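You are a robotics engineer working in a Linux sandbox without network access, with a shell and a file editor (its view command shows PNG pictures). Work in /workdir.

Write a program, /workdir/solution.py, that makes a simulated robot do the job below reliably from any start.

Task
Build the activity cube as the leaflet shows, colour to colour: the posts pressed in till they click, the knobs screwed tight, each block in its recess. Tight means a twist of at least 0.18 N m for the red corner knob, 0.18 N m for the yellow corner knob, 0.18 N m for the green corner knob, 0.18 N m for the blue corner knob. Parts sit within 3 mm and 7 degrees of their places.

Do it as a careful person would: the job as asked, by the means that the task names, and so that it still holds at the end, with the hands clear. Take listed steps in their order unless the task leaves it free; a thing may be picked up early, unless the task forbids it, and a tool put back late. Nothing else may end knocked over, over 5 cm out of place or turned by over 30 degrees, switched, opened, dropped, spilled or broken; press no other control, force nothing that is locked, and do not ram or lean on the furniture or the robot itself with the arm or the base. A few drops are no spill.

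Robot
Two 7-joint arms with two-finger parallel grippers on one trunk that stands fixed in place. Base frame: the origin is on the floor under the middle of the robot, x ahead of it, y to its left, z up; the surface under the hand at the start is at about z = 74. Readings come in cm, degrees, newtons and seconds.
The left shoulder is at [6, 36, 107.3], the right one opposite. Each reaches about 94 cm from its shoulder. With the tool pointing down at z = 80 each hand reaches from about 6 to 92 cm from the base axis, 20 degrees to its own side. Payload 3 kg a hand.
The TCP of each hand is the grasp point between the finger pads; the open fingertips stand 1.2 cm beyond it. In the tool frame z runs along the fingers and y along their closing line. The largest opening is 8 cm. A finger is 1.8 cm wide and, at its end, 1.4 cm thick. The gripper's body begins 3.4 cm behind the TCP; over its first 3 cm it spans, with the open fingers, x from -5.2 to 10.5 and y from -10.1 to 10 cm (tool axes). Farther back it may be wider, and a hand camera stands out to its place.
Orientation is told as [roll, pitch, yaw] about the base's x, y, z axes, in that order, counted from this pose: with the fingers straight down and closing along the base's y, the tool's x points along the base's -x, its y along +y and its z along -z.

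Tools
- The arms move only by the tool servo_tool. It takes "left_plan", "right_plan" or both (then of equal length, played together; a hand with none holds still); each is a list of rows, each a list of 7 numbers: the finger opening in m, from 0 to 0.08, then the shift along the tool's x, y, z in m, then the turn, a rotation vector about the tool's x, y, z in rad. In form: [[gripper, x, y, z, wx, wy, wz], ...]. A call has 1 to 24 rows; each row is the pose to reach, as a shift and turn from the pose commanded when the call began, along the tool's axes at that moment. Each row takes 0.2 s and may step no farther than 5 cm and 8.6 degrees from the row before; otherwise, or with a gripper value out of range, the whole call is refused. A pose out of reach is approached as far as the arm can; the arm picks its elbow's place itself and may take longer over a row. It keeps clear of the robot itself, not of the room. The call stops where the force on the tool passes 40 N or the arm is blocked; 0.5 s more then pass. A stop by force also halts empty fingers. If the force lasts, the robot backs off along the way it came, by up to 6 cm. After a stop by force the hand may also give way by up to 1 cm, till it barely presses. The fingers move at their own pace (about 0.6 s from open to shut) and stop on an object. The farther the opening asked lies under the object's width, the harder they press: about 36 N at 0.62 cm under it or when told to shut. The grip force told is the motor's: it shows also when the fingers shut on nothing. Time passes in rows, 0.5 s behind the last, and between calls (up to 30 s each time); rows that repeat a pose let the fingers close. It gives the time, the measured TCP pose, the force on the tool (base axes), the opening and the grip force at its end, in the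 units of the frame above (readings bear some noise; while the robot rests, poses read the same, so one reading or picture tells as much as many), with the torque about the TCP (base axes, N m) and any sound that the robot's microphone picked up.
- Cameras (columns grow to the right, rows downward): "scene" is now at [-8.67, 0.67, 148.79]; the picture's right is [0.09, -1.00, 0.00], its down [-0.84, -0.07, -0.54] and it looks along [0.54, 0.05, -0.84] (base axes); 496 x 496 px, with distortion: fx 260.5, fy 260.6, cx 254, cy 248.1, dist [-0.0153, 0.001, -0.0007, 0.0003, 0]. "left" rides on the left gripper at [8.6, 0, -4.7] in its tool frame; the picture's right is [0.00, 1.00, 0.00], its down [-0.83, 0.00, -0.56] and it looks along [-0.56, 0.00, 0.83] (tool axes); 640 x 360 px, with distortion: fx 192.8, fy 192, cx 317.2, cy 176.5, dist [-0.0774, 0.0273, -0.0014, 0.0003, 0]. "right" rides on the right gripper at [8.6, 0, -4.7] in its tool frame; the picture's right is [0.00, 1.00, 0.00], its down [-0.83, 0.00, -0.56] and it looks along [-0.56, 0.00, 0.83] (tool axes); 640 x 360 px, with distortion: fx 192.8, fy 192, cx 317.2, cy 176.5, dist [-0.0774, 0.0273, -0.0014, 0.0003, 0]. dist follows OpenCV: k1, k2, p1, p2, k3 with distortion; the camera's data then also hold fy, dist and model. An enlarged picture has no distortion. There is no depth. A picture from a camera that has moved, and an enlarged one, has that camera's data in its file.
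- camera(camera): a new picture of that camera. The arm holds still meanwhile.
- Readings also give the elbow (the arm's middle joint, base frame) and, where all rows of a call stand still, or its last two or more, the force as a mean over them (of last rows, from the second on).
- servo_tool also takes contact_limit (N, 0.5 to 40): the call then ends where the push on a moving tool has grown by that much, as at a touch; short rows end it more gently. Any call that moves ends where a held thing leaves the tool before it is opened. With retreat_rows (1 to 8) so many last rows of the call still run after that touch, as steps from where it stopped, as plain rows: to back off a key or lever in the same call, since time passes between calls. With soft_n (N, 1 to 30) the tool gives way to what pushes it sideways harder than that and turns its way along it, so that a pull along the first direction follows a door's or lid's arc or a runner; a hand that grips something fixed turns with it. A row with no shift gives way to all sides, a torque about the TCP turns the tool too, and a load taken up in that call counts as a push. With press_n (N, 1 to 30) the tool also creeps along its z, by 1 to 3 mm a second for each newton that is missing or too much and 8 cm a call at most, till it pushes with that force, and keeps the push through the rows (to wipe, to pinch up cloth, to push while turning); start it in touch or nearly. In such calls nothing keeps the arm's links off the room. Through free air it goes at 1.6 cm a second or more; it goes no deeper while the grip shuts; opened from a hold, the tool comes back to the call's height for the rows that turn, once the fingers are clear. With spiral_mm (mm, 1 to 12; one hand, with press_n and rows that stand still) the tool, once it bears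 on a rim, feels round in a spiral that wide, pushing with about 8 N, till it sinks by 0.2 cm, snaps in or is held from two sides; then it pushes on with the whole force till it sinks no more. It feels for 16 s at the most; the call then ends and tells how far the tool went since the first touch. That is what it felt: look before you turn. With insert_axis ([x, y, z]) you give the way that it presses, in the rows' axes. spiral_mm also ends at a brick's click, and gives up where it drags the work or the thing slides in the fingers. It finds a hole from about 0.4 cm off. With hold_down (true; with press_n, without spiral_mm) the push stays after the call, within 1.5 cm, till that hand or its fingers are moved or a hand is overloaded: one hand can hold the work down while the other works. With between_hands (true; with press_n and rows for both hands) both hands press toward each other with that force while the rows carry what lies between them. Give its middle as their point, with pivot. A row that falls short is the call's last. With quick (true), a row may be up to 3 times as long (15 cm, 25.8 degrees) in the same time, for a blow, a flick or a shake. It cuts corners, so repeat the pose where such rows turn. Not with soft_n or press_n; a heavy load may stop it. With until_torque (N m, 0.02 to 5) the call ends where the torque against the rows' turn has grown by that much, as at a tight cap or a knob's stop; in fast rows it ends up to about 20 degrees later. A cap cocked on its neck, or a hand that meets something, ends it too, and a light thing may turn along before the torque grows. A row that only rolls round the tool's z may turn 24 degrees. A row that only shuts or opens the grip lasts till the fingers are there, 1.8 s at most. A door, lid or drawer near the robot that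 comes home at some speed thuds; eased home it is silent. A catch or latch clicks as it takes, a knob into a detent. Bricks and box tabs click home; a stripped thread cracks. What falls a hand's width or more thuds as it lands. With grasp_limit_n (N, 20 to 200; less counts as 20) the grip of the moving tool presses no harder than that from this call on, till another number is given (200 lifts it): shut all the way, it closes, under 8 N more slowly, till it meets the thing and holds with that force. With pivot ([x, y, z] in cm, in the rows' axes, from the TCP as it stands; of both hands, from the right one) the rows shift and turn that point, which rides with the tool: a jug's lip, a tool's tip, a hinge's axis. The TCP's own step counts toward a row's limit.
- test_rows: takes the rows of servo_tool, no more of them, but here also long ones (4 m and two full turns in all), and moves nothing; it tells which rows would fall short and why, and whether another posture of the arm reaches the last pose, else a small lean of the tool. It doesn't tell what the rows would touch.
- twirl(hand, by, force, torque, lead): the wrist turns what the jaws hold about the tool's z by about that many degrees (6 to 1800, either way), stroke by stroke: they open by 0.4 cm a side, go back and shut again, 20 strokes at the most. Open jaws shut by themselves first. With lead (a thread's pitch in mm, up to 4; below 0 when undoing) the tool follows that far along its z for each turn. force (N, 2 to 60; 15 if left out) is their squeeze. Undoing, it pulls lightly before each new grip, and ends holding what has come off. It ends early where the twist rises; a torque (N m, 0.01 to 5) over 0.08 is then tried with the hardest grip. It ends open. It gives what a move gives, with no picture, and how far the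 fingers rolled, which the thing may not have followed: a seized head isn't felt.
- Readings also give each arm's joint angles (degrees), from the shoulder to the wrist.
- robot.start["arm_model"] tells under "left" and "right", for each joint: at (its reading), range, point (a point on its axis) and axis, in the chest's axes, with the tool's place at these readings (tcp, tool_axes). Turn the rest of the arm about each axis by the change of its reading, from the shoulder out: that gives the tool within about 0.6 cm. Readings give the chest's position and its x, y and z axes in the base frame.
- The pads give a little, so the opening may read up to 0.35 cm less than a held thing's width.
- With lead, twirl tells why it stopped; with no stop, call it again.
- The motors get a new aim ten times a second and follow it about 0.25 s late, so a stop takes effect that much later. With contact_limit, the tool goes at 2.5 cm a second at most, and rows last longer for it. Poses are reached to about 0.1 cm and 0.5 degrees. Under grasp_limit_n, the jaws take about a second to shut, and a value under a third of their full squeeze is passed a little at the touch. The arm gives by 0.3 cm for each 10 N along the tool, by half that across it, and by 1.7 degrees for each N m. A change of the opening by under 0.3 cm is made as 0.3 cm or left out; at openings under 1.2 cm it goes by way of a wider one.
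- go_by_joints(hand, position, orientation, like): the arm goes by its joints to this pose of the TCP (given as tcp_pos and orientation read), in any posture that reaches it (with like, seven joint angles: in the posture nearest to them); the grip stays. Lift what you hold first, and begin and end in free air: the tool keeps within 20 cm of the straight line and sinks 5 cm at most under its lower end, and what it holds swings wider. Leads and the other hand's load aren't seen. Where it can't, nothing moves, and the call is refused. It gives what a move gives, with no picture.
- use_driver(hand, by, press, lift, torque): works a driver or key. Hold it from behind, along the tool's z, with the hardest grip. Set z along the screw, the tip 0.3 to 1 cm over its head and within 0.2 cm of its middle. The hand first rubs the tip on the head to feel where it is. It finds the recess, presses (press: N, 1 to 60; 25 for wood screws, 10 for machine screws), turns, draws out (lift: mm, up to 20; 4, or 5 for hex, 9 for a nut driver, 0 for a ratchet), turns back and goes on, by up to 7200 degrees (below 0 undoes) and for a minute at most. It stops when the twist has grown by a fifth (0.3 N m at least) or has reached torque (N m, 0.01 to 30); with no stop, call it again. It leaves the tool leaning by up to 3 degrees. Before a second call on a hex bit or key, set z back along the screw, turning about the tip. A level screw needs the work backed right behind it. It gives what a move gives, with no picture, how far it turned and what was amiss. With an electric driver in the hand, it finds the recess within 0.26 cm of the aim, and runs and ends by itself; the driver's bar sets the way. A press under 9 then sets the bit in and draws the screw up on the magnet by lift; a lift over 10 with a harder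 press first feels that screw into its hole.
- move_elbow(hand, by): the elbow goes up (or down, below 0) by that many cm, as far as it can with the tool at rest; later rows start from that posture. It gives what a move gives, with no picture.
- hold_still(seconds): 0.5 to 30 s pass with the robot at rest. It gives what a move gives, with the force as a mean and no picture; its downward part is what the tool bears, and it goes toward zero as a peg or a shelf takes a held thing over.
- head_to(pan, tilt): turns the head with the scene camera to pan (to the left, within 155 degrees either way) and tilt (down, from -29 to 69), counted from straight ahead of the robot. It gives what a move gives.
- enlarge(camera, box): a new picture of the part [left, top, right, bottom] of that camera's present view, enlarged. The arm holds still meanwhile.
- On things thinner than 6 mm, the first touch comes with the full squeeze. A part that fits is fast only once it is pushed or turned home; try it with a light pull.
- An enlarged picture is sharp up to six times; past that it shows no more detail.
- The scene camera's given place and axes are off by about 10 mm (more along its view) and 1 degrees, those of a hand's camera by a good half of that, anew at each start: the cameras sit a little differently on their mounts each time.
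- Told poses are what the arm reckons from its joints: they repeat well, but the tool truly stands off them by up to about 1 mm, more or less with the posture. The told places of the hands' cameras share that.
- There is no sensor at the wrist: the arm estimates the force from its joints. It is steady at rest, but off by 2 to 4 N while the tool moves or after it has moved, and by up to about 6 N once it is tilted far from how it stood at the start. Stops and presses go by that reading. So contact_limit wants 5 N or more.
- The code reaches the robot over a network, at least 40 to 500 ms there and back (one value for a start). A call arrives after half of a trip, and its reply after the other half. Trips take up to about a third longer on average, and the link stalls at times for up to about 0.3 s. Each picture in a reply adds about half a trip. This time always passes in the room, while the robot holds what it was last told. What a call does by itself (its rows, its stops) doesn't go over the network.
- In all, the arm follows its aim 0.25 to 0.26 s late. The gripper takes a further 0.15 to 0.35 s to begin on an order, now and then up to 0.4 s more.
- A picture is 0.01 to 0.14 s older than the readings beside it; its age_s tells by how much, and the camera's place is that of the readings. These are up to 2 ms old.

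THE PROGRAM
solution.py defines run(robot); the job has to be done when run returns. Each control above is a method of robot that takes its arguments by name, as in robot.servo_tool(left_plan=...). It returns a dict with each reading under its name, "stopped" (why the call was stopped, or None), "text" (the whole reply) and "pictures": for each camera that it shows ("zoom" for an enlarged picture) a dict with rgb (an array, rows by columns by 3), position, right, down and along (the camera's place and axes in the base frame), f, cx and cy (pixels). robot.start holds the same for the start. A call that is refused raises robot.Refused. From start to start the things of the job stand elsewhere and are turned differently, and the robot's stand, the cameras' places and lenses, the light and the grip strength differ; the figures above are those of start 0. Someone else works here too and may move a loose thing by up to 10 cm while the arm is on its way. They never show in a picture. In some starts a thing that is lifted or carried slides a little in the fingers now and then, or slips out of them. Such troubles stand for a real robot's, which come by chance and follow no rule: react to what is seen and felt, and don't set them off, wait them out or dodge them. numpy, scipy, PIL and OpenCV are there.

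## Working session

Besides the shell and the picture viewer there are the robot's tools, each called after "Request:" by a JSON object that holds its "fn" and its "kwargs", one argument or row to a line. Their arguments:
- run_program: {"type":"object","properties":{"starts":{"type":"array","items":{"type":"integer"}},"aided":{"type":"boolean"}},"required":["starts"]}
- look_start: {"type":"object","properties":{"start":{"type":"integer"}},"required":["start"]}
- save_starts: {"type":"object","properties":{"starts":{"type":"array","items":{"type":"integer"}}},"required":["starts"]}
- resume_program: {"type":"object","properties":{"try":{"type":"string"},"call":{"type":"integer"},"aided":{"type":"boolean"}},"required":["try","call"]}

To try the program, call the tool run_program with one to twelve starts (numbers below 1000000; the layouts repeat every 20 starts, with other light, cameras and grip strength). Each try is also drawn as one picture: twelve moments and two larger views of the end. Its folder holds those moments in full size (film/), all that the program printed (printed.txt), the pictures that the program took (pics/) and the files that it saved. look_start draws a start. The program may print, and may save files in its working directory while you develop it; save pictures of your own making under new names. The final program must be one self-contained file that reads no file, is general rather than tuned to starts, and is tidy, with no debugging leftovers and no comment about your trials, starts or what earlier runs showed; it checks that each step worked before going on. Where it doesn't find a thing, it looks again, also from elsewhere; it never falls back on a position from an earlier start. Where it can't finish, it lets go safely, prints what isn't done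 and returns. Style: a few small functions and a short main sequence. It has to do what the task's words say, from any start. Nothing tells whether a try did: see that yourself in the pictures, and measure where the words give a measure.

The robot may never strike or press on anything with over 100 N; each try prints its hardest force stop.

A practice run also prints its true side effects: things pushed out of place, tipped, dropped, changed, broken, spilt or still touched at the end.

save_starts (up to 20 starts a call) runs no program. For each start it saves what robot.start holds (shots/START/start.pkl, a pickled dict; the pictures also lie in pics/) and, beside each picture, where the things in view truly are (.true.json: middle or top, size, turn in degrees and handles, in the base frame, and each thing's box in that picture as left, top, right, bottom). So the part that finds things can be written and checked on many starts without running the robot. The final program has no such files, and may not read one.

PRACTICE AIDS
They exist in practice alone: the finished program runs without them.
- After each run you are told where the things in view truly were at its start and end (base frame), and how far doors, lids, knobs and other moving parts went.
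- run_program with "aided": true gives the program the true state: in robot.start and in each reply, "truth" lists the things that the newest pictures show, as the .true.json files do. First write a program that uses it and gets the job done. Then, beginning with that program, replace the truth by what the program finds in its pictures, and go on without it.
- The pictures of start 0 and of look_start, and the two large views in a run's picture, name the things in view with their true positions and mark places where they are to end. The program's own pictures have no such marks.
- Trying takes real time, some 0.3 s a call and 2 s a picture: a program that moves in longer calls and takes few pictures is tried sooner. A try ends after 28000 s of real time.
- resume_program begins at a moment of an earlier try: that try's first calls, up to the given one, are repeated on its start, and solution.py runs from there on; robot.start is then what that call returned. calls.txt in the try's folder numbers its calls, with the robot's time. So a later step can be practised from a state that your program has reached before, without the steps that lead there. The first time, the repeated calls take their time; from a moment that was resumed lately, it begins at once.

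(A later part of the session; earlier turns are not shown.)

View /workdir/my/a.png

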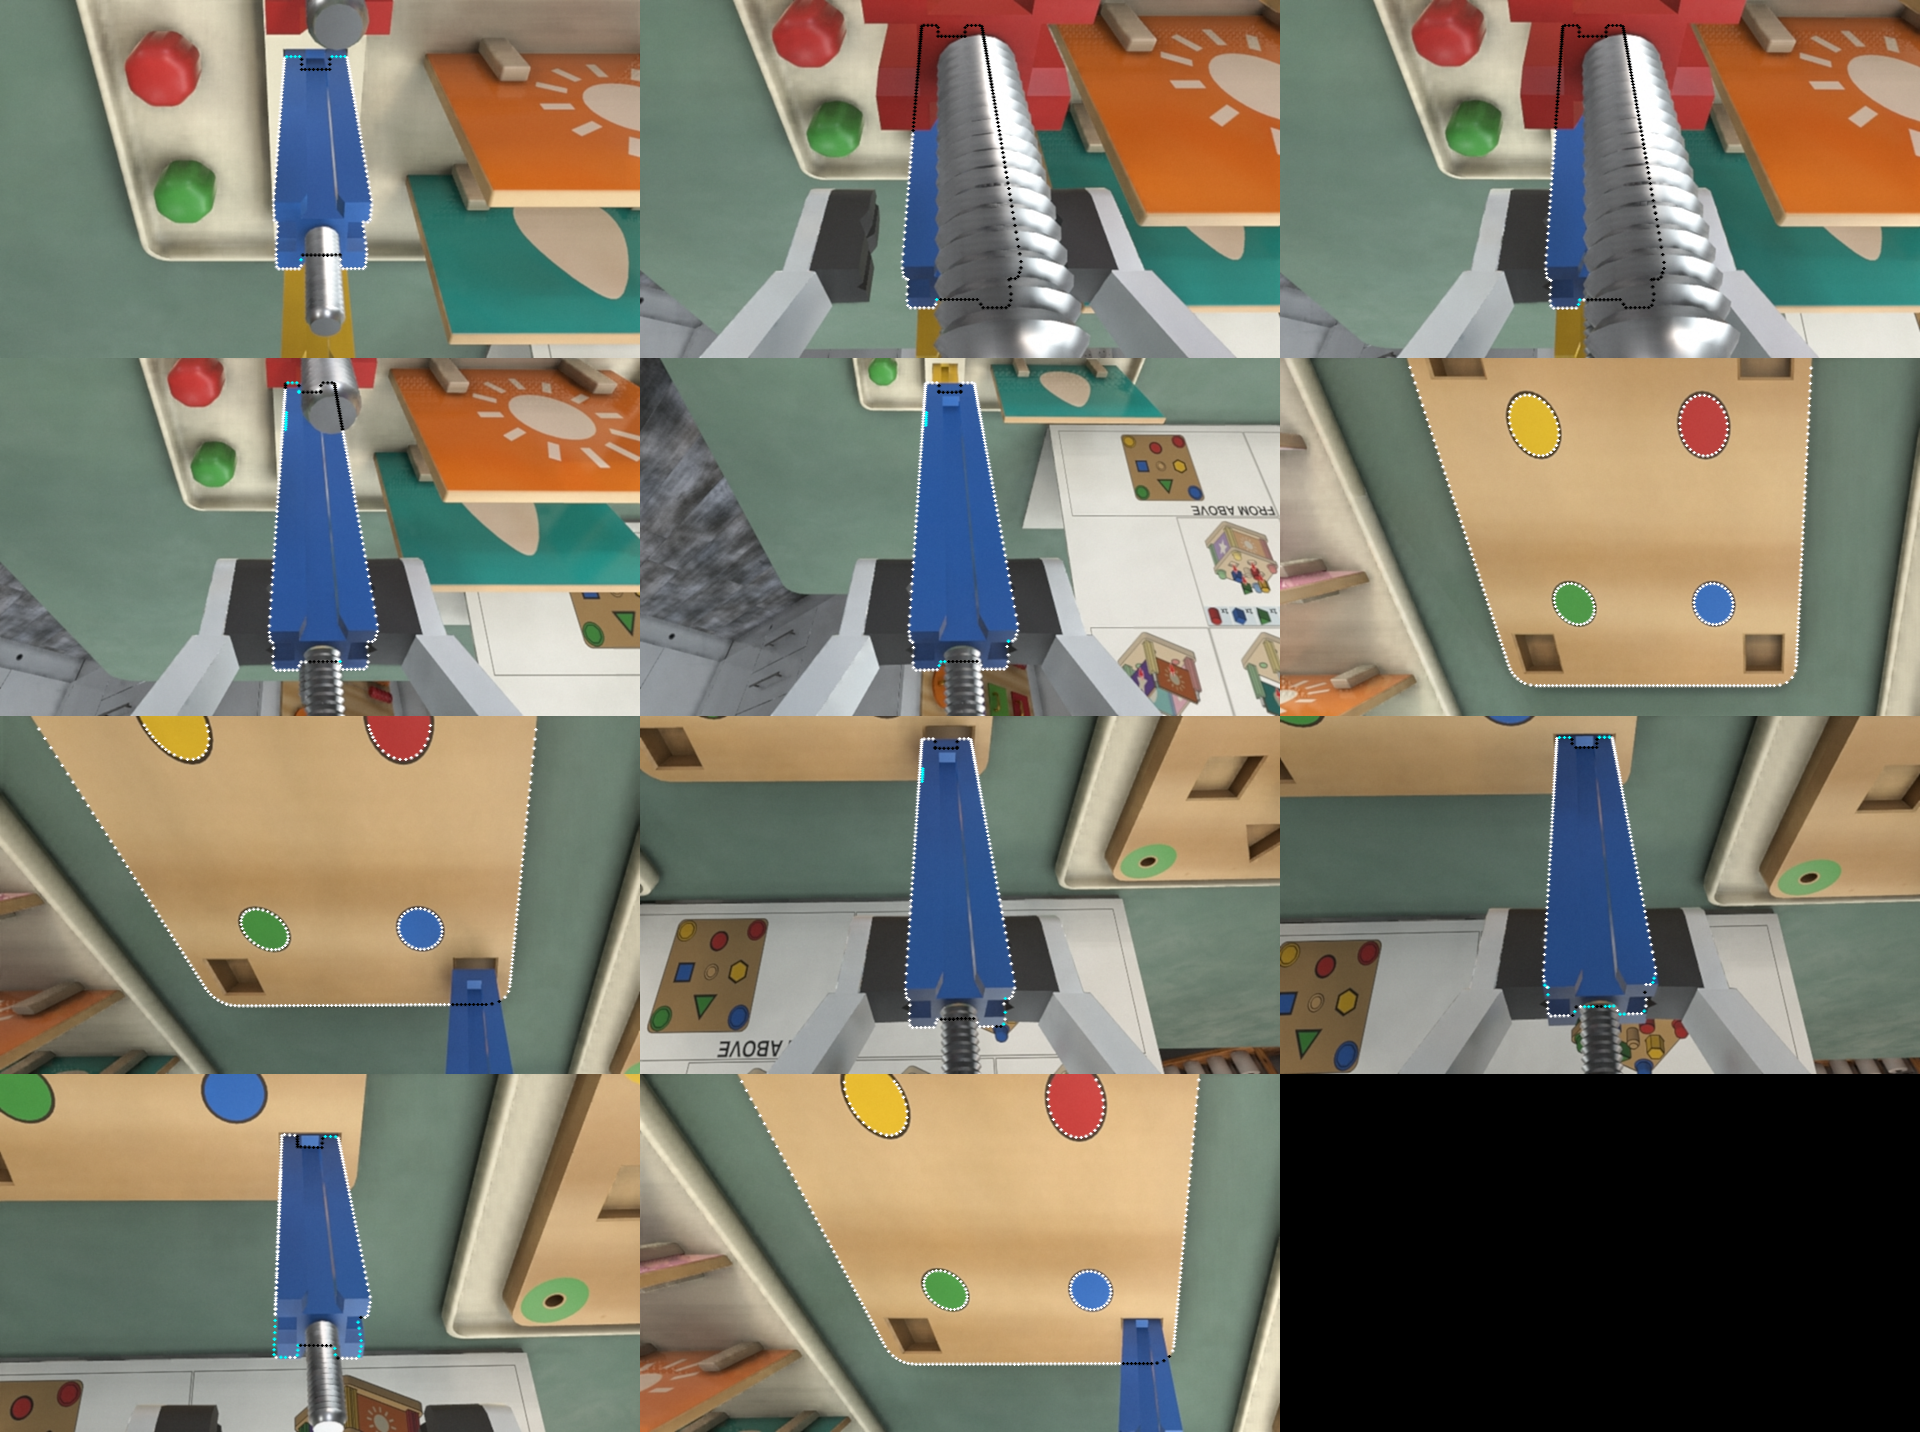

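```bash
cd /workdir && ls && cat vis.py
```

```text
__pycache__
arm.py
cal1.py
cal2.py
dbg.py
exp.py
lib0.py
meas.py
mont.py
my
pics
runs
shots
solution.py
start0
t1.py
t2.py
vis.py
import cv2
import numpy as np
from scipy.ndimage import gaussian_filter1d
from scipy.optimize import least_squares
from scipy.spatial import ConvexHull
from scipy.spatial.transform import Rotation

# ---------------------------------------------------------------- poses (4 x 4, cm and degrees)

def frame(x=0.0, y=0.0, z=0.0, yaw=0.0, pitch=0.0, roll=0.0):
    pose = np.eye(4)
    pose[:3, :3] = Rotation.from_euler("xyz", [roll, pitch, yaw], degrees=True).as_matrix()
    pose[:3, 3] = x, y, z
    return pose


def nudge(step):
    """The pose of a shift and a rotation vector."""
    pose = frame(*step[:3])
    pose[:3, :3] = Rotation.from_rotvec(step[3:6], degrees=True).as_matrix()
    return pose


def step_of(pose):
    return np.r_[pose[:3, 3], Rotation.from_matrix(pose[:3, :3]).as_rotvec(degrees=True)]


def carry(pose, points):
    return np.asarray(points, float) @ pose[:3, :3].T + pose[:3, 3]


def yaw_of(pose):
    return np.degrees(np.arctan2(-pose[0, 1], pose[1, 1]))


def wrap(angle, period=360.0):
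    return (angle + period / 2) % period - period / 2


inv = np.linalg.inv

# ---------------------------------------------------------------- the kit

TABLE, TRAY = 74.0, 74.4
CORNERS = {"blue": (1, 1), "green": (1, -1), "yellow": (-1, -1), "red": (-1, 1)}
HUES = {"red": (357, 16), "orange": (24, 11), "wood": (36, 12), "yellow": (51, 10), "green": (124, 22),
        "teal": (180, 15), "blue": (217, 15), "purple": (260, 17), "pink": (322, 17)}


def ring(sides, radius, z, turn=0.0, at=(0.0, 0.0)):
    angle = np.radians(turn + np.arange(sides) * 360 / sides)
    return np.c_[at[0] + radius * np.cos(angle), at[1] + radius * np.sin(angle), np.full(sides, z)]


def prism(sides, levels, turn=0.0):
    return np.vstack([ring(sides, radius, z, turn) for z, radius in levels])


def box(xs, ys, zs):
    return np.array([[x, y, z] for x in xs for y in ys for z in zs], float)


def discs(spacing, radius, z):
    return [(c, ring(32, radius, z, at=spacing * np.array(s))) for c, s in CORNERS.items()]


def post_shape(colour):
    ribs = [box((.45 * i, 1.1 * i), (.45 * j, 1.1 * j), (0, 9.7)) for i, j in CORNERS.values()]
    core, foot = box((-.6, .6), (-.6, .6), (0, 9.7)), box((-1.1, 1.1), (-1.1, 1.1), (0, 1.2))
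    return [(colour, body) for body in ribs + [core, foot]] + [(None, prism(8, [(9.7, .5), (12.1, .5)]))]


def panel_shape(colour):
    faces = [(colour, box((x,), (-6.1, 6.1), (0, 8.4))) for x in (-.3, .3)]
    return faces + [(None, box((-.3, .3), (-6.1, 6.1), (0, 8.4)))]


def slab(height):
    return np.vstack([ring(16, 1.2, z, at=7.6 * np.array(s)) for s in CORNERS.values() for z in (0, height)])


BASE = discs(3.94, 1.11, 2.0) + [("wood", slab(2.0))]
LID = discs(6.8, 1.7, 1.6)
KNOB = prism(8, [(0, 1.36), (1.3, 1.36), (1.7, 1.15), (2.0, 0.6)], 22.5)
BLOCKS = {"yellow": prism(6, [(0, 1.66), (2.95, 1.66)]), "green": prism(3, [(0, 2.08), (2.95, 2.08)]),
          "blue": prism(4, [(0, 1.91), (2.95, 1.91)], 45), "red": prism(32, [(0, 1.45), (2.95, 1.45)])}

# ---------------------------------------------------------------- seeing

def camera_pose(picture):
    pose = frame(*picture["position"])
    axes = np.array([picture["right"], picture["down"], picture["along"]]).T
    pose[:3, :3] = Rotation.from_matrix(axes).as_matrix()
    return pose


class View:
    """An enlarged picture, with its camera's pose corrected by `fix`."""

    def __init__(self, picture, fix):
        self.rgb = picture["rgb"].astype(np.float32)
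        self.told = camera_pose(picture)
        self.pose = self.told @ fix
        self.f, self.centre = picture["f"], np.array([picture["cx"], picture["cy"]]) - 0.5
        self.hsv = cv2.cvtColor(cv2.GaussianBlur(self.rgb, (0, 0), 0.8) / 255, cv2.COLOR_RGB2HSV)
        self.tints = {}

    def project(self, points, pose=None):
        local = carry(inv(self.pose if pose is None else pose), points)
        depth = np.maximum(local[..., 2], 0.5)
        return self.centre + self.f * local[..., :2] / depth[..., None], depth

    def ground(self, pixels, z):
        rays = np.c_[(pixels - self.centre) / self.f, np.ones(len(pixels))] @ self.pose[:3, :3].T
        return self.pose[:3, 3] + rays * ((z - self.pose[2, 3]) / np.minimum(rays[:, 2:], -1e-3))

    def tint(self, colour):
        """How much each pixel is of this colour, 0 to 1."""
        if colour not in self.tints:
            hue, spread = HUES[colour]
            near = np.exp(-0.5 * (wrap(self.hsv[..., 0] - hue) / spread) ** 4)
            self.tints[colour] = (near * self.hsv[..., 1] * np.clip(self.hsv[..., 2] * 8, 0, 1)).astype(np.float32)
        return self.tints[colour]

    def shows(self, pixels, margin=2):
        return np.all((pixels > margin) & (pixels < np.array(self.rgb.shape[1::-1]) - 1 - margin), axis=-1)


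def sample(image, pixels):
    pixels = pixels.astype(np.float32)
    return cv2.remap(image, pixels[..., 0], pixels[..., 1], cv2.INTER_LINEAR, borderMode=cv2.BORDER_REPLICATE)


def hull_of(view, points):
    pixels = view.project(points)[0]
    return pixels, cv2.convexHull(pixels.astype(np.float32), returnPoints=False)[:, 0]


def covered(outline, pixels):
    edges = np.roll(outline, -1, 0) - outline
    to = pixels[:, None] - outline
    return np.all(edges[:, 0] * to[..., 1] - edges[:, 1] * to[..., 0] > 0, axis=1)


def blocked(eye, points, body):
    """Which points lie behind the convex body, seen from the eye."""
    if np.linalg.matrix_rank(body - body[0], 1e-6) < 3:
        return np.zeros(len(points), bool)
    planes = ConvexHull(body).equations
    start = planes[:, :3] @ eye + planes[:, 3] + 0.03
    rate = (points - eye) @ planes[:, :3].T
    cut = -start / np.where(np.abs(rate) < 1e-9, 1e-9, rate)
    return np.where(rate < 0, cut, 0).max(1) < np.where(rate >= 0, cut, 1).min(1).clip(None, 1)


def outline(view, shape, pose, hidden=()):
    """Points on the visible outline of each body: colour, place on the model, outward direction in the picture."""
    bodies = [carry(pose, body) for _, body in shape]
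    hulls = [hull_of(view, body) for body in bodies]
    for k, (colour, body) in enumerate(shape):
        if colour is None:
            continue
        pixels, order = hulls[k]
        points, normals = [], []
        for a, b in zip(order, np.roll(order, -1)):
            edge = pixels[b] - pixels[a]
            length = np.hypot(*edge) + 1e-9
            count = int(np.clip(length / 4, 1, 60))
            share = (np.arange(count)[:, None] + 0.5) / count
            points.append(body[a] + share * (body[b] - body[a]))
            normals.append(np.tile([edge[1] / length, -edge[0] / length], (count, 1)))
        points, normals = np.vstack(points), np.vstack(normals)
        at, depth = view.project(carry(pose, points))
        keep = view.shows(at, 5) & (depth > 2)
        for other, (corners, around) in enumerate(hulls):
            if other != k and shape[other][0] == colour:
                keep &= ~covered(corners[around], at + 3 * normals)
        for other in [b for b, (tone, _) in zip(bodies, shape) if tone != colour] + list(hidden):
            if keep.any():
                keep[keep] = ~blocked(view.pose[:3, 3], carry(pose, points[keep]), other)
        if keep.any():
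            yield colour, points[keep], normals[keep], at[keep]


def trace(view, shape, pose, reach, hidden=()):
    """Where the picture shows the outline, within `reach` cm: rows of model point, normal, pixel, found."""
    marks = [np.zeros((0, 8))]
    for colour, points, normals, at in outline(view, shape, pose, hidden):
        span = int(np.clip(reach * view.f / view.project(carry(pose, points))[1].mean(), 3, 80))
        steps = np.arange(-span - 4, span + 5)
        tint = sample(view.tint(colour), at[:, None] + steps[:, None] * normals[:, None])
        drop = -gaussian_filter1d(tint, 1.0, axis=1, order=1)[:, 4:-4]
        best = (drop * np.exp(-0.5 * (steps[4:-4] / span) ** 2)).argmax(1)
        rows = np.arange(len(best))
        inner, outer = tint[rows, best + 1], tint[rows, best + 7]
        found = (inner - outer > 0.12) & (outer < 0.65 * inner)
        at = at + (best - span)[:, None] * normals
        for _ in range(3):
            strip = sample(view.rgb, at[:, None] + np.arange(-3, 4.1, 0.5)[:, None] * normals[:, None])
            inside, outside = strip[:, :2].mean(1), strip[:, -3:].mean(1) + 1
            own = inside - outside * ((inside * outside).sum(1) / (outside ** 2).sum(1))[:, None]
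            share = np.einsum("nkc,nc->nk", strip[:, 1:12], own) / ((own ** 2).sum(1)[:, None] + 1)
            at = at + (0.5 * np.clip(share, 0, 1).sum(1) - 2.75)[:, None] * normals
        marks.append(np.c_[points, normals, at, found])
    return np.vstack(marks)


def misfit(view, marks, pose, camera=None):
    """How far each mark lies off the model's outline, in cm."""
    pixels, depth = view.project(carry(pose, marks[:, :3]), camera)
    return ((pixels - marks[:, 5:7]) * marks[:, 3:5]).sum(1) * depth / view.f


def adjust(errors, slack, scale):
    """Robust least squares; `slack` is how far each unknown may be expected to go, 0 for not at all."""
    slack = np.asarray(slack, float)
    free = slack > 0

    def spread(x):
        full = np.zeros(len(slack))
        full[free] = x * slack[free]
        return full

    def cost(x):
        e = errors(spread(x)) / scale
        return np.r_[np.sign(e) * np.sqrt(np.log1p(e * e)), x]

    return spread(least_squares(cost, np.zeros(free.sum()), max_nfev=30).x)


ON_TABLE = (1, 1, 0, 0, 0, 20)


def fit(view, shape, pose, slack=ON_TABLE, reach=0.6, hidden=()):
    """The pose that lays the shape's outline on the picture, and the share of the outline that agrees."""
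    guess, step = pose, np.zeros(6)
    for span in (reach, reach / 2, 0.15, 0.1):
        marks = trace(view, shape, pose, span, hidden)
        good = marks[marks[:, 7] > 0]
        if len(good) < 12:
            return guess, 0.0
        step = adjust(lambda s: misfit(view, good, guess @ nudge(s)), slack, span / 4)
        pose = guess @ nudge(step)
    close = 0.03 + view.project(pose[:3, 3])[1] / view.f
    return pose, float((np.abs(misfit(view, good, pose)) < close).sum() / len(marks))


def search(view, shape, pose, radius, yaws, cell=0.2):
    """Rough places for the shape within `radius` of `pose`, best first, by correlation in a top view."""
    shape = [(colour, body) for colour, body in shape if colour]
    z = carry(pose, np.vstack([body for _, body in shape]))[:, 2].mean()
    turned = [pose @ frame(yaw=yaw) for yaw in yaws]
    shadows = [[view.ground(view.project(carry(p, body))[0], z)[:, :2] - pose[:2, 3] for _, body in shape] for p in turned]
    half = int(max(np.abs(s).max() for shadow in shadows for s in shadow).clip(0, 25) / cell) + 6
    size = half + int(radius / cell)
    line = np.arange(-size, size + 1) * cell
    grid = np.stack([*np.meshgrid(line + pose[0, 3], line + pose[1, 3]), np.full((len(line),) * 2, z)], -1)
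    pixels = view.project(grid)[0]
    tops = {c: np.minimum(sample(view.tint(c), pixels), 0.6) * view.shows(pixels) for c in dict(shape)}
    scores = np.zeros((len(yaws),) + (2 * (size - half) + 1,) * 2, np.float32)
    for score, shadow in zip(scores, shadows):
        for colour, top in tops.items():
            mask = np.zeros((2 * half + 1,) * 2, np.uint8)
            for (tone, _), corners in zip(shape, shadow):
                if tone == colour:
                    cv2.fillConvexPoly(mask, cv2.convexHull(np.int32((corners / cell + half) * 8)), 1, shift=3)
            rim = cv2.dilate(mask, np.ones((3, 3)), iterations=4) - mask
            score += cv2.matchTemplate(top.astype(np.float32), np.float32(mask / mask.sum() - rim / rim.sum()), cv2.TM_CCORR)
    best = scores.max(0)
    for _ in range(3):
        row, column = np.unravel_index(best.argmax(), best.shape)
        shift = (np.array([column, row]) - (size - half)) * cell
        yield frame(*shift) @ turned[scores[:, row, column].argmax()], best[row, column] / len(tops)
        cv2.circle(best, (int(column), int(row)), int(2 / cell), -1.0, -1)
```

```bash
cd /workdir && cat arm.py && cat exp.py && cat solution.py && cat dbg.py mont.py
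```

```text
from vis import *
DOWN = np.diag([-1.0, 1.0, -1.0, 1.0])
def tool(x, y, z, yaw=0.0, pitch=0.0, roll=0.0):
    return frame(x, y, z, yaw, pitch, roll) @ DOWN

class Arm:
    def __init__(self, robot, side):
        self.robot, self.side = robot, side
        self.reply = robot.start
        self.opening = self.read("width")
        self.fix = np.eye(4)
        if side in robot.start['pictures']:
            self.lens = robot.start["pictures"][side]
            self.mount = inv(self.pose) @ camera_pose(self.lens)

    def read(self, name):
        return self.reply[f"{self.side}_{name}"]

    @property
    def pose(self):
        return tool(*self.read("tcp_pos"), *self.read("orientation")[::-1])

    def call(self, name, **arguments):
        self.reply = getattr(self.robot, name)(**arguments)
        self.show(name)
        return self.reply["stopped"]

    def show(self, tag=''):
        r=self.reply
        extra=[l for l in r['text'].split('\n') if not l.startswith(('time_s','left','right','chest','head','stop'))]
        if VERBOSE[0]: print(tag,r['time_s'],self.read('tcp_pos'),self.read('orientation'),'F',self.read('contact_force'),'T',self.read('torque'),'w',self.read('width'),self.read('gripper_force'),(r['stopped'] or '')[:110],extra or '')

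    def play(self, steps, **options):
        rows = [[self.opening / 100, *(s[:3] / 100), *np.radians(s[3:])] for s in steps]
        return self.call("servo_tool", **{self.side + "_plan": np.array(rows).tolist()}, **options)

    def shift(self, step, stride=4.0, rest=2, **options):
        step = np.asarray(step, float)
        count = int(max(1, np.ceil(np.linalg.norm(step[:3]) / stride), np.ceil(np.linalg.norm(step[3:]) / 8)))
        return self.play([step * min(1, (k + 1) / count) for k in range(count + rest)][:24], **options), count > 22

    def go(self, target, opening=None, **options):
        self.opening = self.opening if opening is None else opening
        for _ in range(4):
            stopped, more = self.shift(step_of(inv(self.pose) @ target), **options)
            if stopped or not more:
                return stopped

    def settle(self, target, tip=(0, 0, 0), **options):
        stopped = self.go(target, **options)
        for _ in range(2):
            off = carry(target, tip) - carry(self.pose, tip)
            if VERBOSE[0]: print('   off',off.round(3))
            if stopped or np.abs(off[:2]).max() < 0.05:
                break
            stopped = self.go(frame(*0.8 * off) @ self.pose)
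        return stopped

    def grip(self, opening, **options):
        self.opening = opening
        return self.play([np.zeros(6)] * 4, **options)

    def look(self, points, margin=1.0):
        lens = self.lens
        local = carry(inv(self.pose @ self.mount @ self.fix), points)
        local[:, 2] = np.maximum(local[:, 2], 2)
        flat = np.vstack([(local[:, :2] + d) / local[:, 2:] for d in (-margin, margin)]).clip(-1.8, 1.8)
        square = (flat ** 2).sum(1, keepdims=True).clip(0, 2)
        pixels = flat * (1 + lens["dist"][0] * square + lens["dist"][1] * square ** 2) * lens["f"] + [lens["cx"], lens["cy"]]
        picture = enlarge(self.robot, self.side, pixels, np.array(lens["rgb"].shape[1::-1]))
        view = View(picture, self.fix)
        view.tool = view.told @ inv(self.mount)
        return view

VERBOSE=[True]
def enlarge(robot, camera, pixels, size):
    low, high = pixels.min(0).clip(0, size), pixels.max(0).clip(0, size)
    half = size * np.clip(((high - low) / size).max(), 1 / 6, 0.9) / 2
    middle = np.clip((low + high) / 2, half, size - half)
    return robot.enlarge(camera=camera, box=[int(v) for v in np.r_[middle - half, middle + half].round()])["pictures"]["zoom"]

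def corners_of(shape, pose):
    return carry(pose, np.vstack([body for _, body in shape]))

def calibrate(arm, base):
    turn = 1 if arm.side == "right" else -1
    seen = []
    for x, y, height, yaw in ((-3, 0, 25, 0), (-1, -9, 15, 0), (-1, 8, 15, 0), (-1, 0, 15, -70), (-7, 0, 15, 0), (1, -2, 15, 90), (-8, -2, 23, 90), (0, 0, 20, 170), (0, 0, 20, 45)):
        arm.go(tool(base[0, 3] + x, base[1, 3] + y * turn, TABLE + 2 + height, yaw * turn), rest=3)
        view = arm.look(corners_of(BASE, base), 1.5 if seen else 4)
        guess = next(search(view, BASE, base, 5, range(-9, 10, 3)))[0]
        pose, share = fit(view, BASE, guess, (1, 1, 1, 2, 2, 5))
        marks = trace(view, BASE, pose, 0.12)
        if not seen: base = guess
        seen.append((view, marks[marks[:, 7] > 0][::2]))
    errors = lambda s: np.concatenate([misfit(v, m, base @ nudge(s[6:]), v.told @ nudge(s[:6])) for v, m in seen])
    step = adjust(errors, (1, 1, 1, 2, 2, 2, 1, 1, 0, 0, 0, 5), 0.05)
    arm.fix = nudge(step[:6])
    print('fix', step.round(3), np.std(errors(step)).round(4), np.median(np.abs(errors(step))).round(4))
    return base @ nudge(step[6:])

def find(arm, shape, guess, yaws=(0,), radius=2.0, slack=ON_TABLE, hidden=()):
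    view = arm.look(corners_of(shape, guess), max(radius,.8))
    rough = next(search(view, shape, guess, radius, yaws))[0] if radius else guess
    pose, share = fit(view, shape, rough, slack, hidden=hidden)
    SEEN.append((view, shape, pose)); print('find', step_of(pose).round(3), round(share, 2))
    return pose
SEEN=[]
def in_hand(arm, shape, guess, slack=(.5,.05,.5,.3,5,.3), margin=1.0, reach=0.5):
    view = arm.look(corners_of(shape, arm.pose @ guess), margin)
    pose, share = fit(view, shape, view.tool @ guess, slack, reach)
    SEEN.append((view, shape, pose)); held = inv(view.tool) @ pose
    print('held', step_of(inv(guess) @ held).round(3), round(share, 2))
    return held
def dump(f='/workdir/my/a.png'):
    import dbg, vis, pickle
    from mont import mont
    if SEEN: mont([dbg.draw(vis, v, s, p) for v, s, p in SEEN][-12:], 3, f)
    pickle.dump(SEEN, open('/workdir/my/seen.pkl','wb'))

def moved(shape, pose): return [(c, carry(pose, b)) for c, b in shape]
def nearest(pose, period, offset, yaw):
    """pose turned by whole periods so that pose@offset has about this yaw"""
    k = np.round(wrap(yaw - yaw_of(pose @ offset)) / period)
    return pose @ frame(yaw=k * period)
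def travel(arm, target, height, opening=None):
    here = arm.pose
    if here[2, 3] < height - 0.5: arm.go(frame(z=height - here[2, 3]) @ here, rest=0)
    arm.go(frame(z=max(0, height - target[2, 3])) @ target, opening, rest=0)
    arm.go(target)
from arm import *
import pickle
np.set_printoptions(suppress=True,linewidth=200,precision=3)
class S: pass
def setup(robot):
    s=S(); s.L,s.R=Arm(robot,'left'),Arm(robot,'right')
    return s
def save(s,name):
    pickle.dump(dict(arms=[(a.fix,a.mount,a.lens) for a in (s.L,s.R)],base=s.base,cube=s.cube,T=s.T),open(f'/workdir/my/{name}.pkl','wb'))
def load(robot,name):
    s=setup(robot); d=pickle.load(open(f'/workdir/my/{name}.pkl','rb'))
    for a,k in zip((s.L,s.R),d['arms']): a.fix,a.mount,a.lens=k
    s.base,s.cube,s.T=d['base'],d['cube'],d['T']; return s
def pick(a,shape,p,h,across,period,yaw,opening,cruise,above):
    G=frame(z=h,yaw=across)@DOWN
    p=nearest(p,period,G,yaw)
    travel(a,frame(z=above)@p@G,cruise,opening)
    return p,G
def posts(s):
    R=s.R
    for c in CORNERS:
        shape=post_shape(c); p=s.T[c+' corner post']
        p,G=pick(R,shape,p,9.1,0,90,0,4.0,99,5)
        p=find(R,shape,p,range(-10,11,5),hidden=[carry(p,box((-3,3),(-1.5,1.5),(0,2.1)))])
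        R.go(p@frame(z=2)@G); R.go(p@G,contact_limit=10)
        R.grip(0); R.shift([0,0,-3,0,0,0],stride=.5,rest=0); R.shift([0,0,-12,0,0,0])
        held=in_hand(R,shape,inv(G))
        seat=frame(*6.8*np.array(CORNERS[c]),0.8)
        travel(R,s.base@seat@frame(z=2.2)@inv(held),99)
        s.base=find(R,s.cube,s.base,radius=0)
        held=in_hand(R,shape,held)
        R.settle(s.base@seat@frame(z=1.5)@inv(held),held[:3,3])
        VERBOSE[0]=True
        R.shift([0,0,1.7,0,0,0],stride=.15,contact_limit=8,rest=0)
        print('foot',step_of(inv(s.base@seat)@R.pose@held))
        for n in (10,15,20,25,30):
            if 'snap' in R.reply['text']: break
            R.play([np.zeros(6)]*5,press_n=n)
        print('foot',step_of(inv(s.base@seat)@R.pose@held))
        VERBOSE[0]=False
        R.grip(4.0); R.shift([0,0,-6,0,0,0])
        s.cube=s.cube+moved(shape,seat)
        s.base=find(R,s.cube,s.base,radius=0)
PANELS={'pink heart':(0,6.8,2,90),'teal raindrop':(6.8,0,2,0),'purple star':(0,-6.8,2,90),'orange sun':(-6.8,0,2,0)}
EDGE=[('wood',box((-.3,.3),(-6.1,6.1),(0,8.4)))]
def panels(s):
    R=s.R
    for n,seat in PANELS.items():
        c=n.split()[0]; shape=panel_shape(c); p=s.T[n+' panel']; seat=frame(*seat)
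        G=frame(z=7.9,yaw=90)@DOWN
        travel(R,frame(x=-3,z=6)@p@G,98,2.6)
        p=find(R,shape,p,range(-6,7,3))
        R.go(p@frame(z=2.5)@G); find(R,EDGE,p,radius=0)
        VERBOSE[0]=True
        R.go(p@G,contact_limit=10)
        R.grip(0); R.shift([0,0,-3,0,0,0],stride=.5,rest=0); VERBOSE[0]=False; R.shift([0,0,-13,0,0,0])
        held=in_hand(R,EDGE,inv(G),slack=(.05,.5,.5,3,.3,.3))
        seat=inv(s.base)@nearest(s.base@seat,180,G,45)
        travel(R,s.base@seat@frame(z=11.5)@inv(held),98)
        s.base=find(R,s.cube,s.base,radius=0)
        in_hand(R,EDGE,held,slack=(.05,.5,.5,3,.3,.3))
        R.settle(s.base@seat@frame(z=8.9)@inv(held),held[:3,3])
        in_hand(R,EDGE,held,slack=(.05,.5,.5,3,.3,.3))
        VERBOSE[0]=True
        R.shift([0,0,1.9,0,0,0],stride=.15,contact_limit=8,rest=0)
        print('foot',step_of(inv(s.base@seat)@R.pose@held))
        if not R.reply['stopped']: R.shift([0,0,7.3,0,0,0],stride=.4,contact_limit=10,rest=0)
        print('foot',step_of(inv(s.base@seat)@R.pose@held))
        VERBOSE[0]=False
        R.grip(2.6); R.shift([0,0,-6,0,0,0])
        s.cube=s.cube+moved(shape[2:],seat)
        s.base=find(R,s.cube,s.base,radius=0)
import sys; sys.path.insert(0,'/workdir')
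from exp import *
def run(robot):
    s=setup(robot); L,R=s.L,s.R
    T=s.T={t['name']:frame(*t['centre'][:2],t['foot_top_z'][0],t['yaw']+90) for t in robot.start['truth']}
    T['blue corner post']=frame(6.2)@T['red corner post']; T['blue corner knob']=frame(-6.2)@T['red corner knob']
    VERBOSE[0]=False
    R.go(tool(42,-45,105)); calibrate(L,T['cube base']); L.go(tool(42,45,105))
    s.base=calibrate(R,T['cube base']); s.cube=list(BASE)
    try:
        posts(s); save(s,'posts'); print('TIME',R.reply['time_s'])
        SEEN.clear()
        panels(s); save(s,'panels'); print('TIME',R.reply['time_s'])
    finally: dump()
import cv2,numpy as np,pickle
from mont import mont
def draw(V,view,shape,pose,hidden=(),im=None,reach=0.15):
    im=view.rgb.astype(np.uint8).copy() if im is None else im
    m=V.trace(view,shape,pose,reach,hidden)
    if len(m)==0: return im
    at=view.project(V.carry(pose,m[:,:3]))[0]; e=np.abs(V.misfit(view,m,pose))
    for a,k,x in zip(at,m,e):
        cv2.circle(im,tuple(np.int32(a*8)),8,(255,255,255) if k[7] and x<.03 else ((0,255,255) if k[7] else (0,0,0)),-1,cv2.LINE_AA,3)
    return im
import cv2,numpy as np,pickle,sys
def mont(ims,cols,f,labels=None,scale=1):
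    H=max(i.shape[0] for i in ims); W=max(i.shape[1] for i in ims)
    rows=-(-len(ims)//cols); g=np.zeros((rows*H,cols*W,3),np.uint8)
    for k,i in enumerate(ims):
        i=np.ascontiguousarray(i).copy()
        if labels: cv2.putText(i,str(labels[k]),(4,16),0,0.5,(255,255,0),1,cv2.LINE_AA)
        g[k//cols*H:k//cols*H+i.shape[0],k%cols*W:k%cols*W+i.shape[1]]=i
    if scale!=1: g=cv2.resize(g,None,fx=scale,fy=scale,interpolation=cv2.INTER_AREA if scale<1 else cv2.INTER_CUBIC)
    cv2.imwrite(f,g[...,::-1])
```

```bash
cd /workdir && sed -i 's/self.opening = self.read("width")/self.opening = min(8.0, max(0.0, self.read("width")))/' arm.py && grep -n "self.opening = min" arm.py
```

```text
10:        self.opening = min(8.0, max(0.0, self.read("width")))
```

Request:
{"fn": "run_program", "kwargs": {
  "starts": [1],
  "aided": true
}}

```text
start 1: the program ran to its end; ended at 374 s after 213 calls; force stops 0; side effects: none; picture: runs/010_start1/film.png
truly, at the start (base frame, cm): cube base middle [55.0, 2.1, 75.0], turned -86.0 degrees; orange sun panel middle [56.8, -20.9, 78.6], turned -90.0 degrees; purple star panel middle [44.4, -20.9, 78.6], turned -90.0 degrees; teal raindrop panel middle [63.0, -20.9, 78.6], turned -90.0 degrees; pink heart panel middle [50.6, -20.9, 78.6], turned -90.0 degrees; cube lid middle [57.9, 29.0, 76.4], turned -90.0 degrees; red round block middle [44.0, 26.2, 75.9], turned -90.0 degrees; blue square block middle [44.0, 37.8, 75.9], turned -90.0 degrees; green triangle block middle [43.7, 32.5, 75.9], turned -60.0 degrees; yellow hexagon block middle [43.9, 20.4, 75.9], turned -90.0 degrees; red corner post middle [50.6, -31.4, 80.4], turned -90.0 degrees; red corner knob middle [56.8, -37.2, 75.4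], turned -135.0 degrees; yellow corner post middle [63.0, -31.4, 80.4], turned -90.0 degrees; yellow corner knob middle [44.4, -37.2, 75.4], turned -135.0 degrees; green corner post middle [44.4, -31.4, 80.4], turned -90.0 degrees; green corner knob middle [63.0, -37.2, 75.4], turned -135.0 degrees
truly, at the end (base frame, cm): cube base middle [55.0, 2.1, 75.0], turned -86.0 degrees; orange sun panel middle [55.7, -21.5, 78.6], turned -96.0 degrees; purple star panel middle [55.5, -4.7, 80.2], turned -176.0 degrees; teal raindrop panel middle [61.8, 2.6, 80.2], turned -86.0 degrees; pink heart panel middle [54.9, 8.9, 87.5], turned -176.0 degrees; cube lid middle [57.9, 29.0, 76.4], turned -90.0 degrees; red round block middle [44.0, 26.2, 75.9], turned -90.0 degrees; blue square block middle [44.0, 37.8, 75.9], turned -90.0 degrees; green triangle block middle [43.7, 32.5, 75.9], turned -60.0 degrees; yellow hexagon block middle [43.9, 20.4, 75.9], turned -90.0 degrees; red corner post middle [47.8, 8.3, 80.9], turned -86.0 degrees; red corner knob middle [54.3, -37.3, 75.4], turned -141.0 degrees; yellow corner post middle [48.8, -5.2, 80.9], turned -85.0 degrees; yellow corner knob middle [41.7, -36.1, 75.4], turned -140.0 degrees; green corner post middle [62.3, -4.2, 80.9], turned -86.0 degrees; green corner knob middle [60.5, -37.8, 75.4], turned -140.0 degrees
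94.3] F [-0.6, 0.9, -0.3] T [0.05, -0.08, -0.16] w 0.52 38.4  
foot [-0.033  0.061  6.952  0.075  0.374  0.113]
servo_tool 294.3 [61.86, 2.34, 84.04] [0.2, -1.2, 94.3] F [0.1, 1.5, 2.5] T [-0.11, -0.03, 0.0] w 0.52 37.9  
foot [-0.     0.205 -0.259 -0.025  0.374  0.113]
find [55.063  1.959 74.     0.     0.     4.319] 0.93
find [ 43.403 -20.245  74.4     0.      0.     -6.247] 0.13
find [ 43.602 -20.238  74.4     0.      0.     -2.683] 0.43
servo_tool 309.6 [43.36, -20.16, 82.36] [0.2, 0.2, 84.0] F [-0.5, -1.4, 0.9] T [0.12, 0.02, 0.09] w 2.63 0.0  
servo_tool 311.6 [43.35, -20.16, 82.35] [0.2, 0.2, 84.0] F [-0.3, 1.7, 1.8] T [-0.19, 0.04, 0.07] w 0.52 38.0  
servo_tool 313.7 [43.38, -20.13, 85.4] [0.2, 0.2, 84.0] F [0.3, -1.2, 0.7] T [0.2, 0.16, -0.12] w 0.52 37.8  
held [ 0.07   0.081 -0.462 -0.548  0.044  0.212] 0.9
find [55.05   1.958 74.     0.     0.     4.399] 0.81
held [ 0.004 -0.347  0.074  0.281  0.006 -0.066] 0.71
held [ 0.003 -0.132  0.128 -0.272  0.011 -0.071] 0.67
servo_tool 327.5 [55.47, -4.7, 91.3] [-0.3, -0.7, 3.9] F [-1.6, 0.2, -1.5] T [0.09, -0.11, -0.13] w 0.52 37.8  
foot [-0.014  0.09   6.94   0.151 -0.258 -0.289]
servo_tool 332.1 [55.51, -4.72, 84.03] [-0.3, -0.7, 3.9] F [0.1, 0.5, 4.2] T [0.0, 0.12, -0.01] w 0.52 38.2  
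foot [ 0.009  0.128 -0.33   0.151 -0.258 -0.289]
find [55.061  1.962 74.     0.     0.     4.39 ] 0.9
find [ 55.724 -20.991  74.4     0.      0.     -5.764] 0.39
find [ 55.715 -21.223  74.4     0.      0.     -5.609] 0.68
servo_tool 347.8 [55.64, -21.04, 82.31] [-0.2, 0.1, 84.4] F [0.0, -0.8, 1.2] T [0.24, 0.08, -0.05] w 2.63 0.1  
servo_tool 349.8 [55.65, -21.05, 82.31] [0.3, 0.1, 84.4] F [0.1, 0.9, 0.7] T [0.08, 0.14, -0.07] w 0.52 37.9  
servo_tool 351.8 [55.75, -21.05, 85.31] [0.3, 0.1, 84.5] F [1.7, -1.0, 1.7] T [0.24, 0.27, -0.08] w 0.0 27.3 stopped in row 6 (right hand): the held thing left the tool; the commanded pose is now the measured one 
held [-0. -0. -0. -0.  0. -0.] 0.0
find [55.099  1.967 74.     0.     0.     4.403] 0.93
held [-0.126 -0.633  1.335 -2.445  0.354 -0.51 ] 0.1
held [-0.028  0.024  0.377  4.775 -0.128 -0.065] 0.1
servo_tool 364.9 [48.32, 1.44, 90.89] [0.1, 0.2, 94.4] F [0.4, -0.6, 2.1] T [0.17, 0.07, -0.04] w 0.0 28.0  
foot [-0.013 -0.032  6.99  -0.2    0.1   -0.003]
servo_tool 369.5 [48.32, 1.46, 83.56] [0.0, 0.2, 94.4] F [-0.2, -0.7, 0.3] T [0.11, 0.01, -0.01] w 0.0 28.0  
foot [ 0.002 -0.012 -0.34  -0.2    0.    -0.003]
find [55.08   1.981 74.     0.     0.     4.399] 0.95
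TIME 373.5
```

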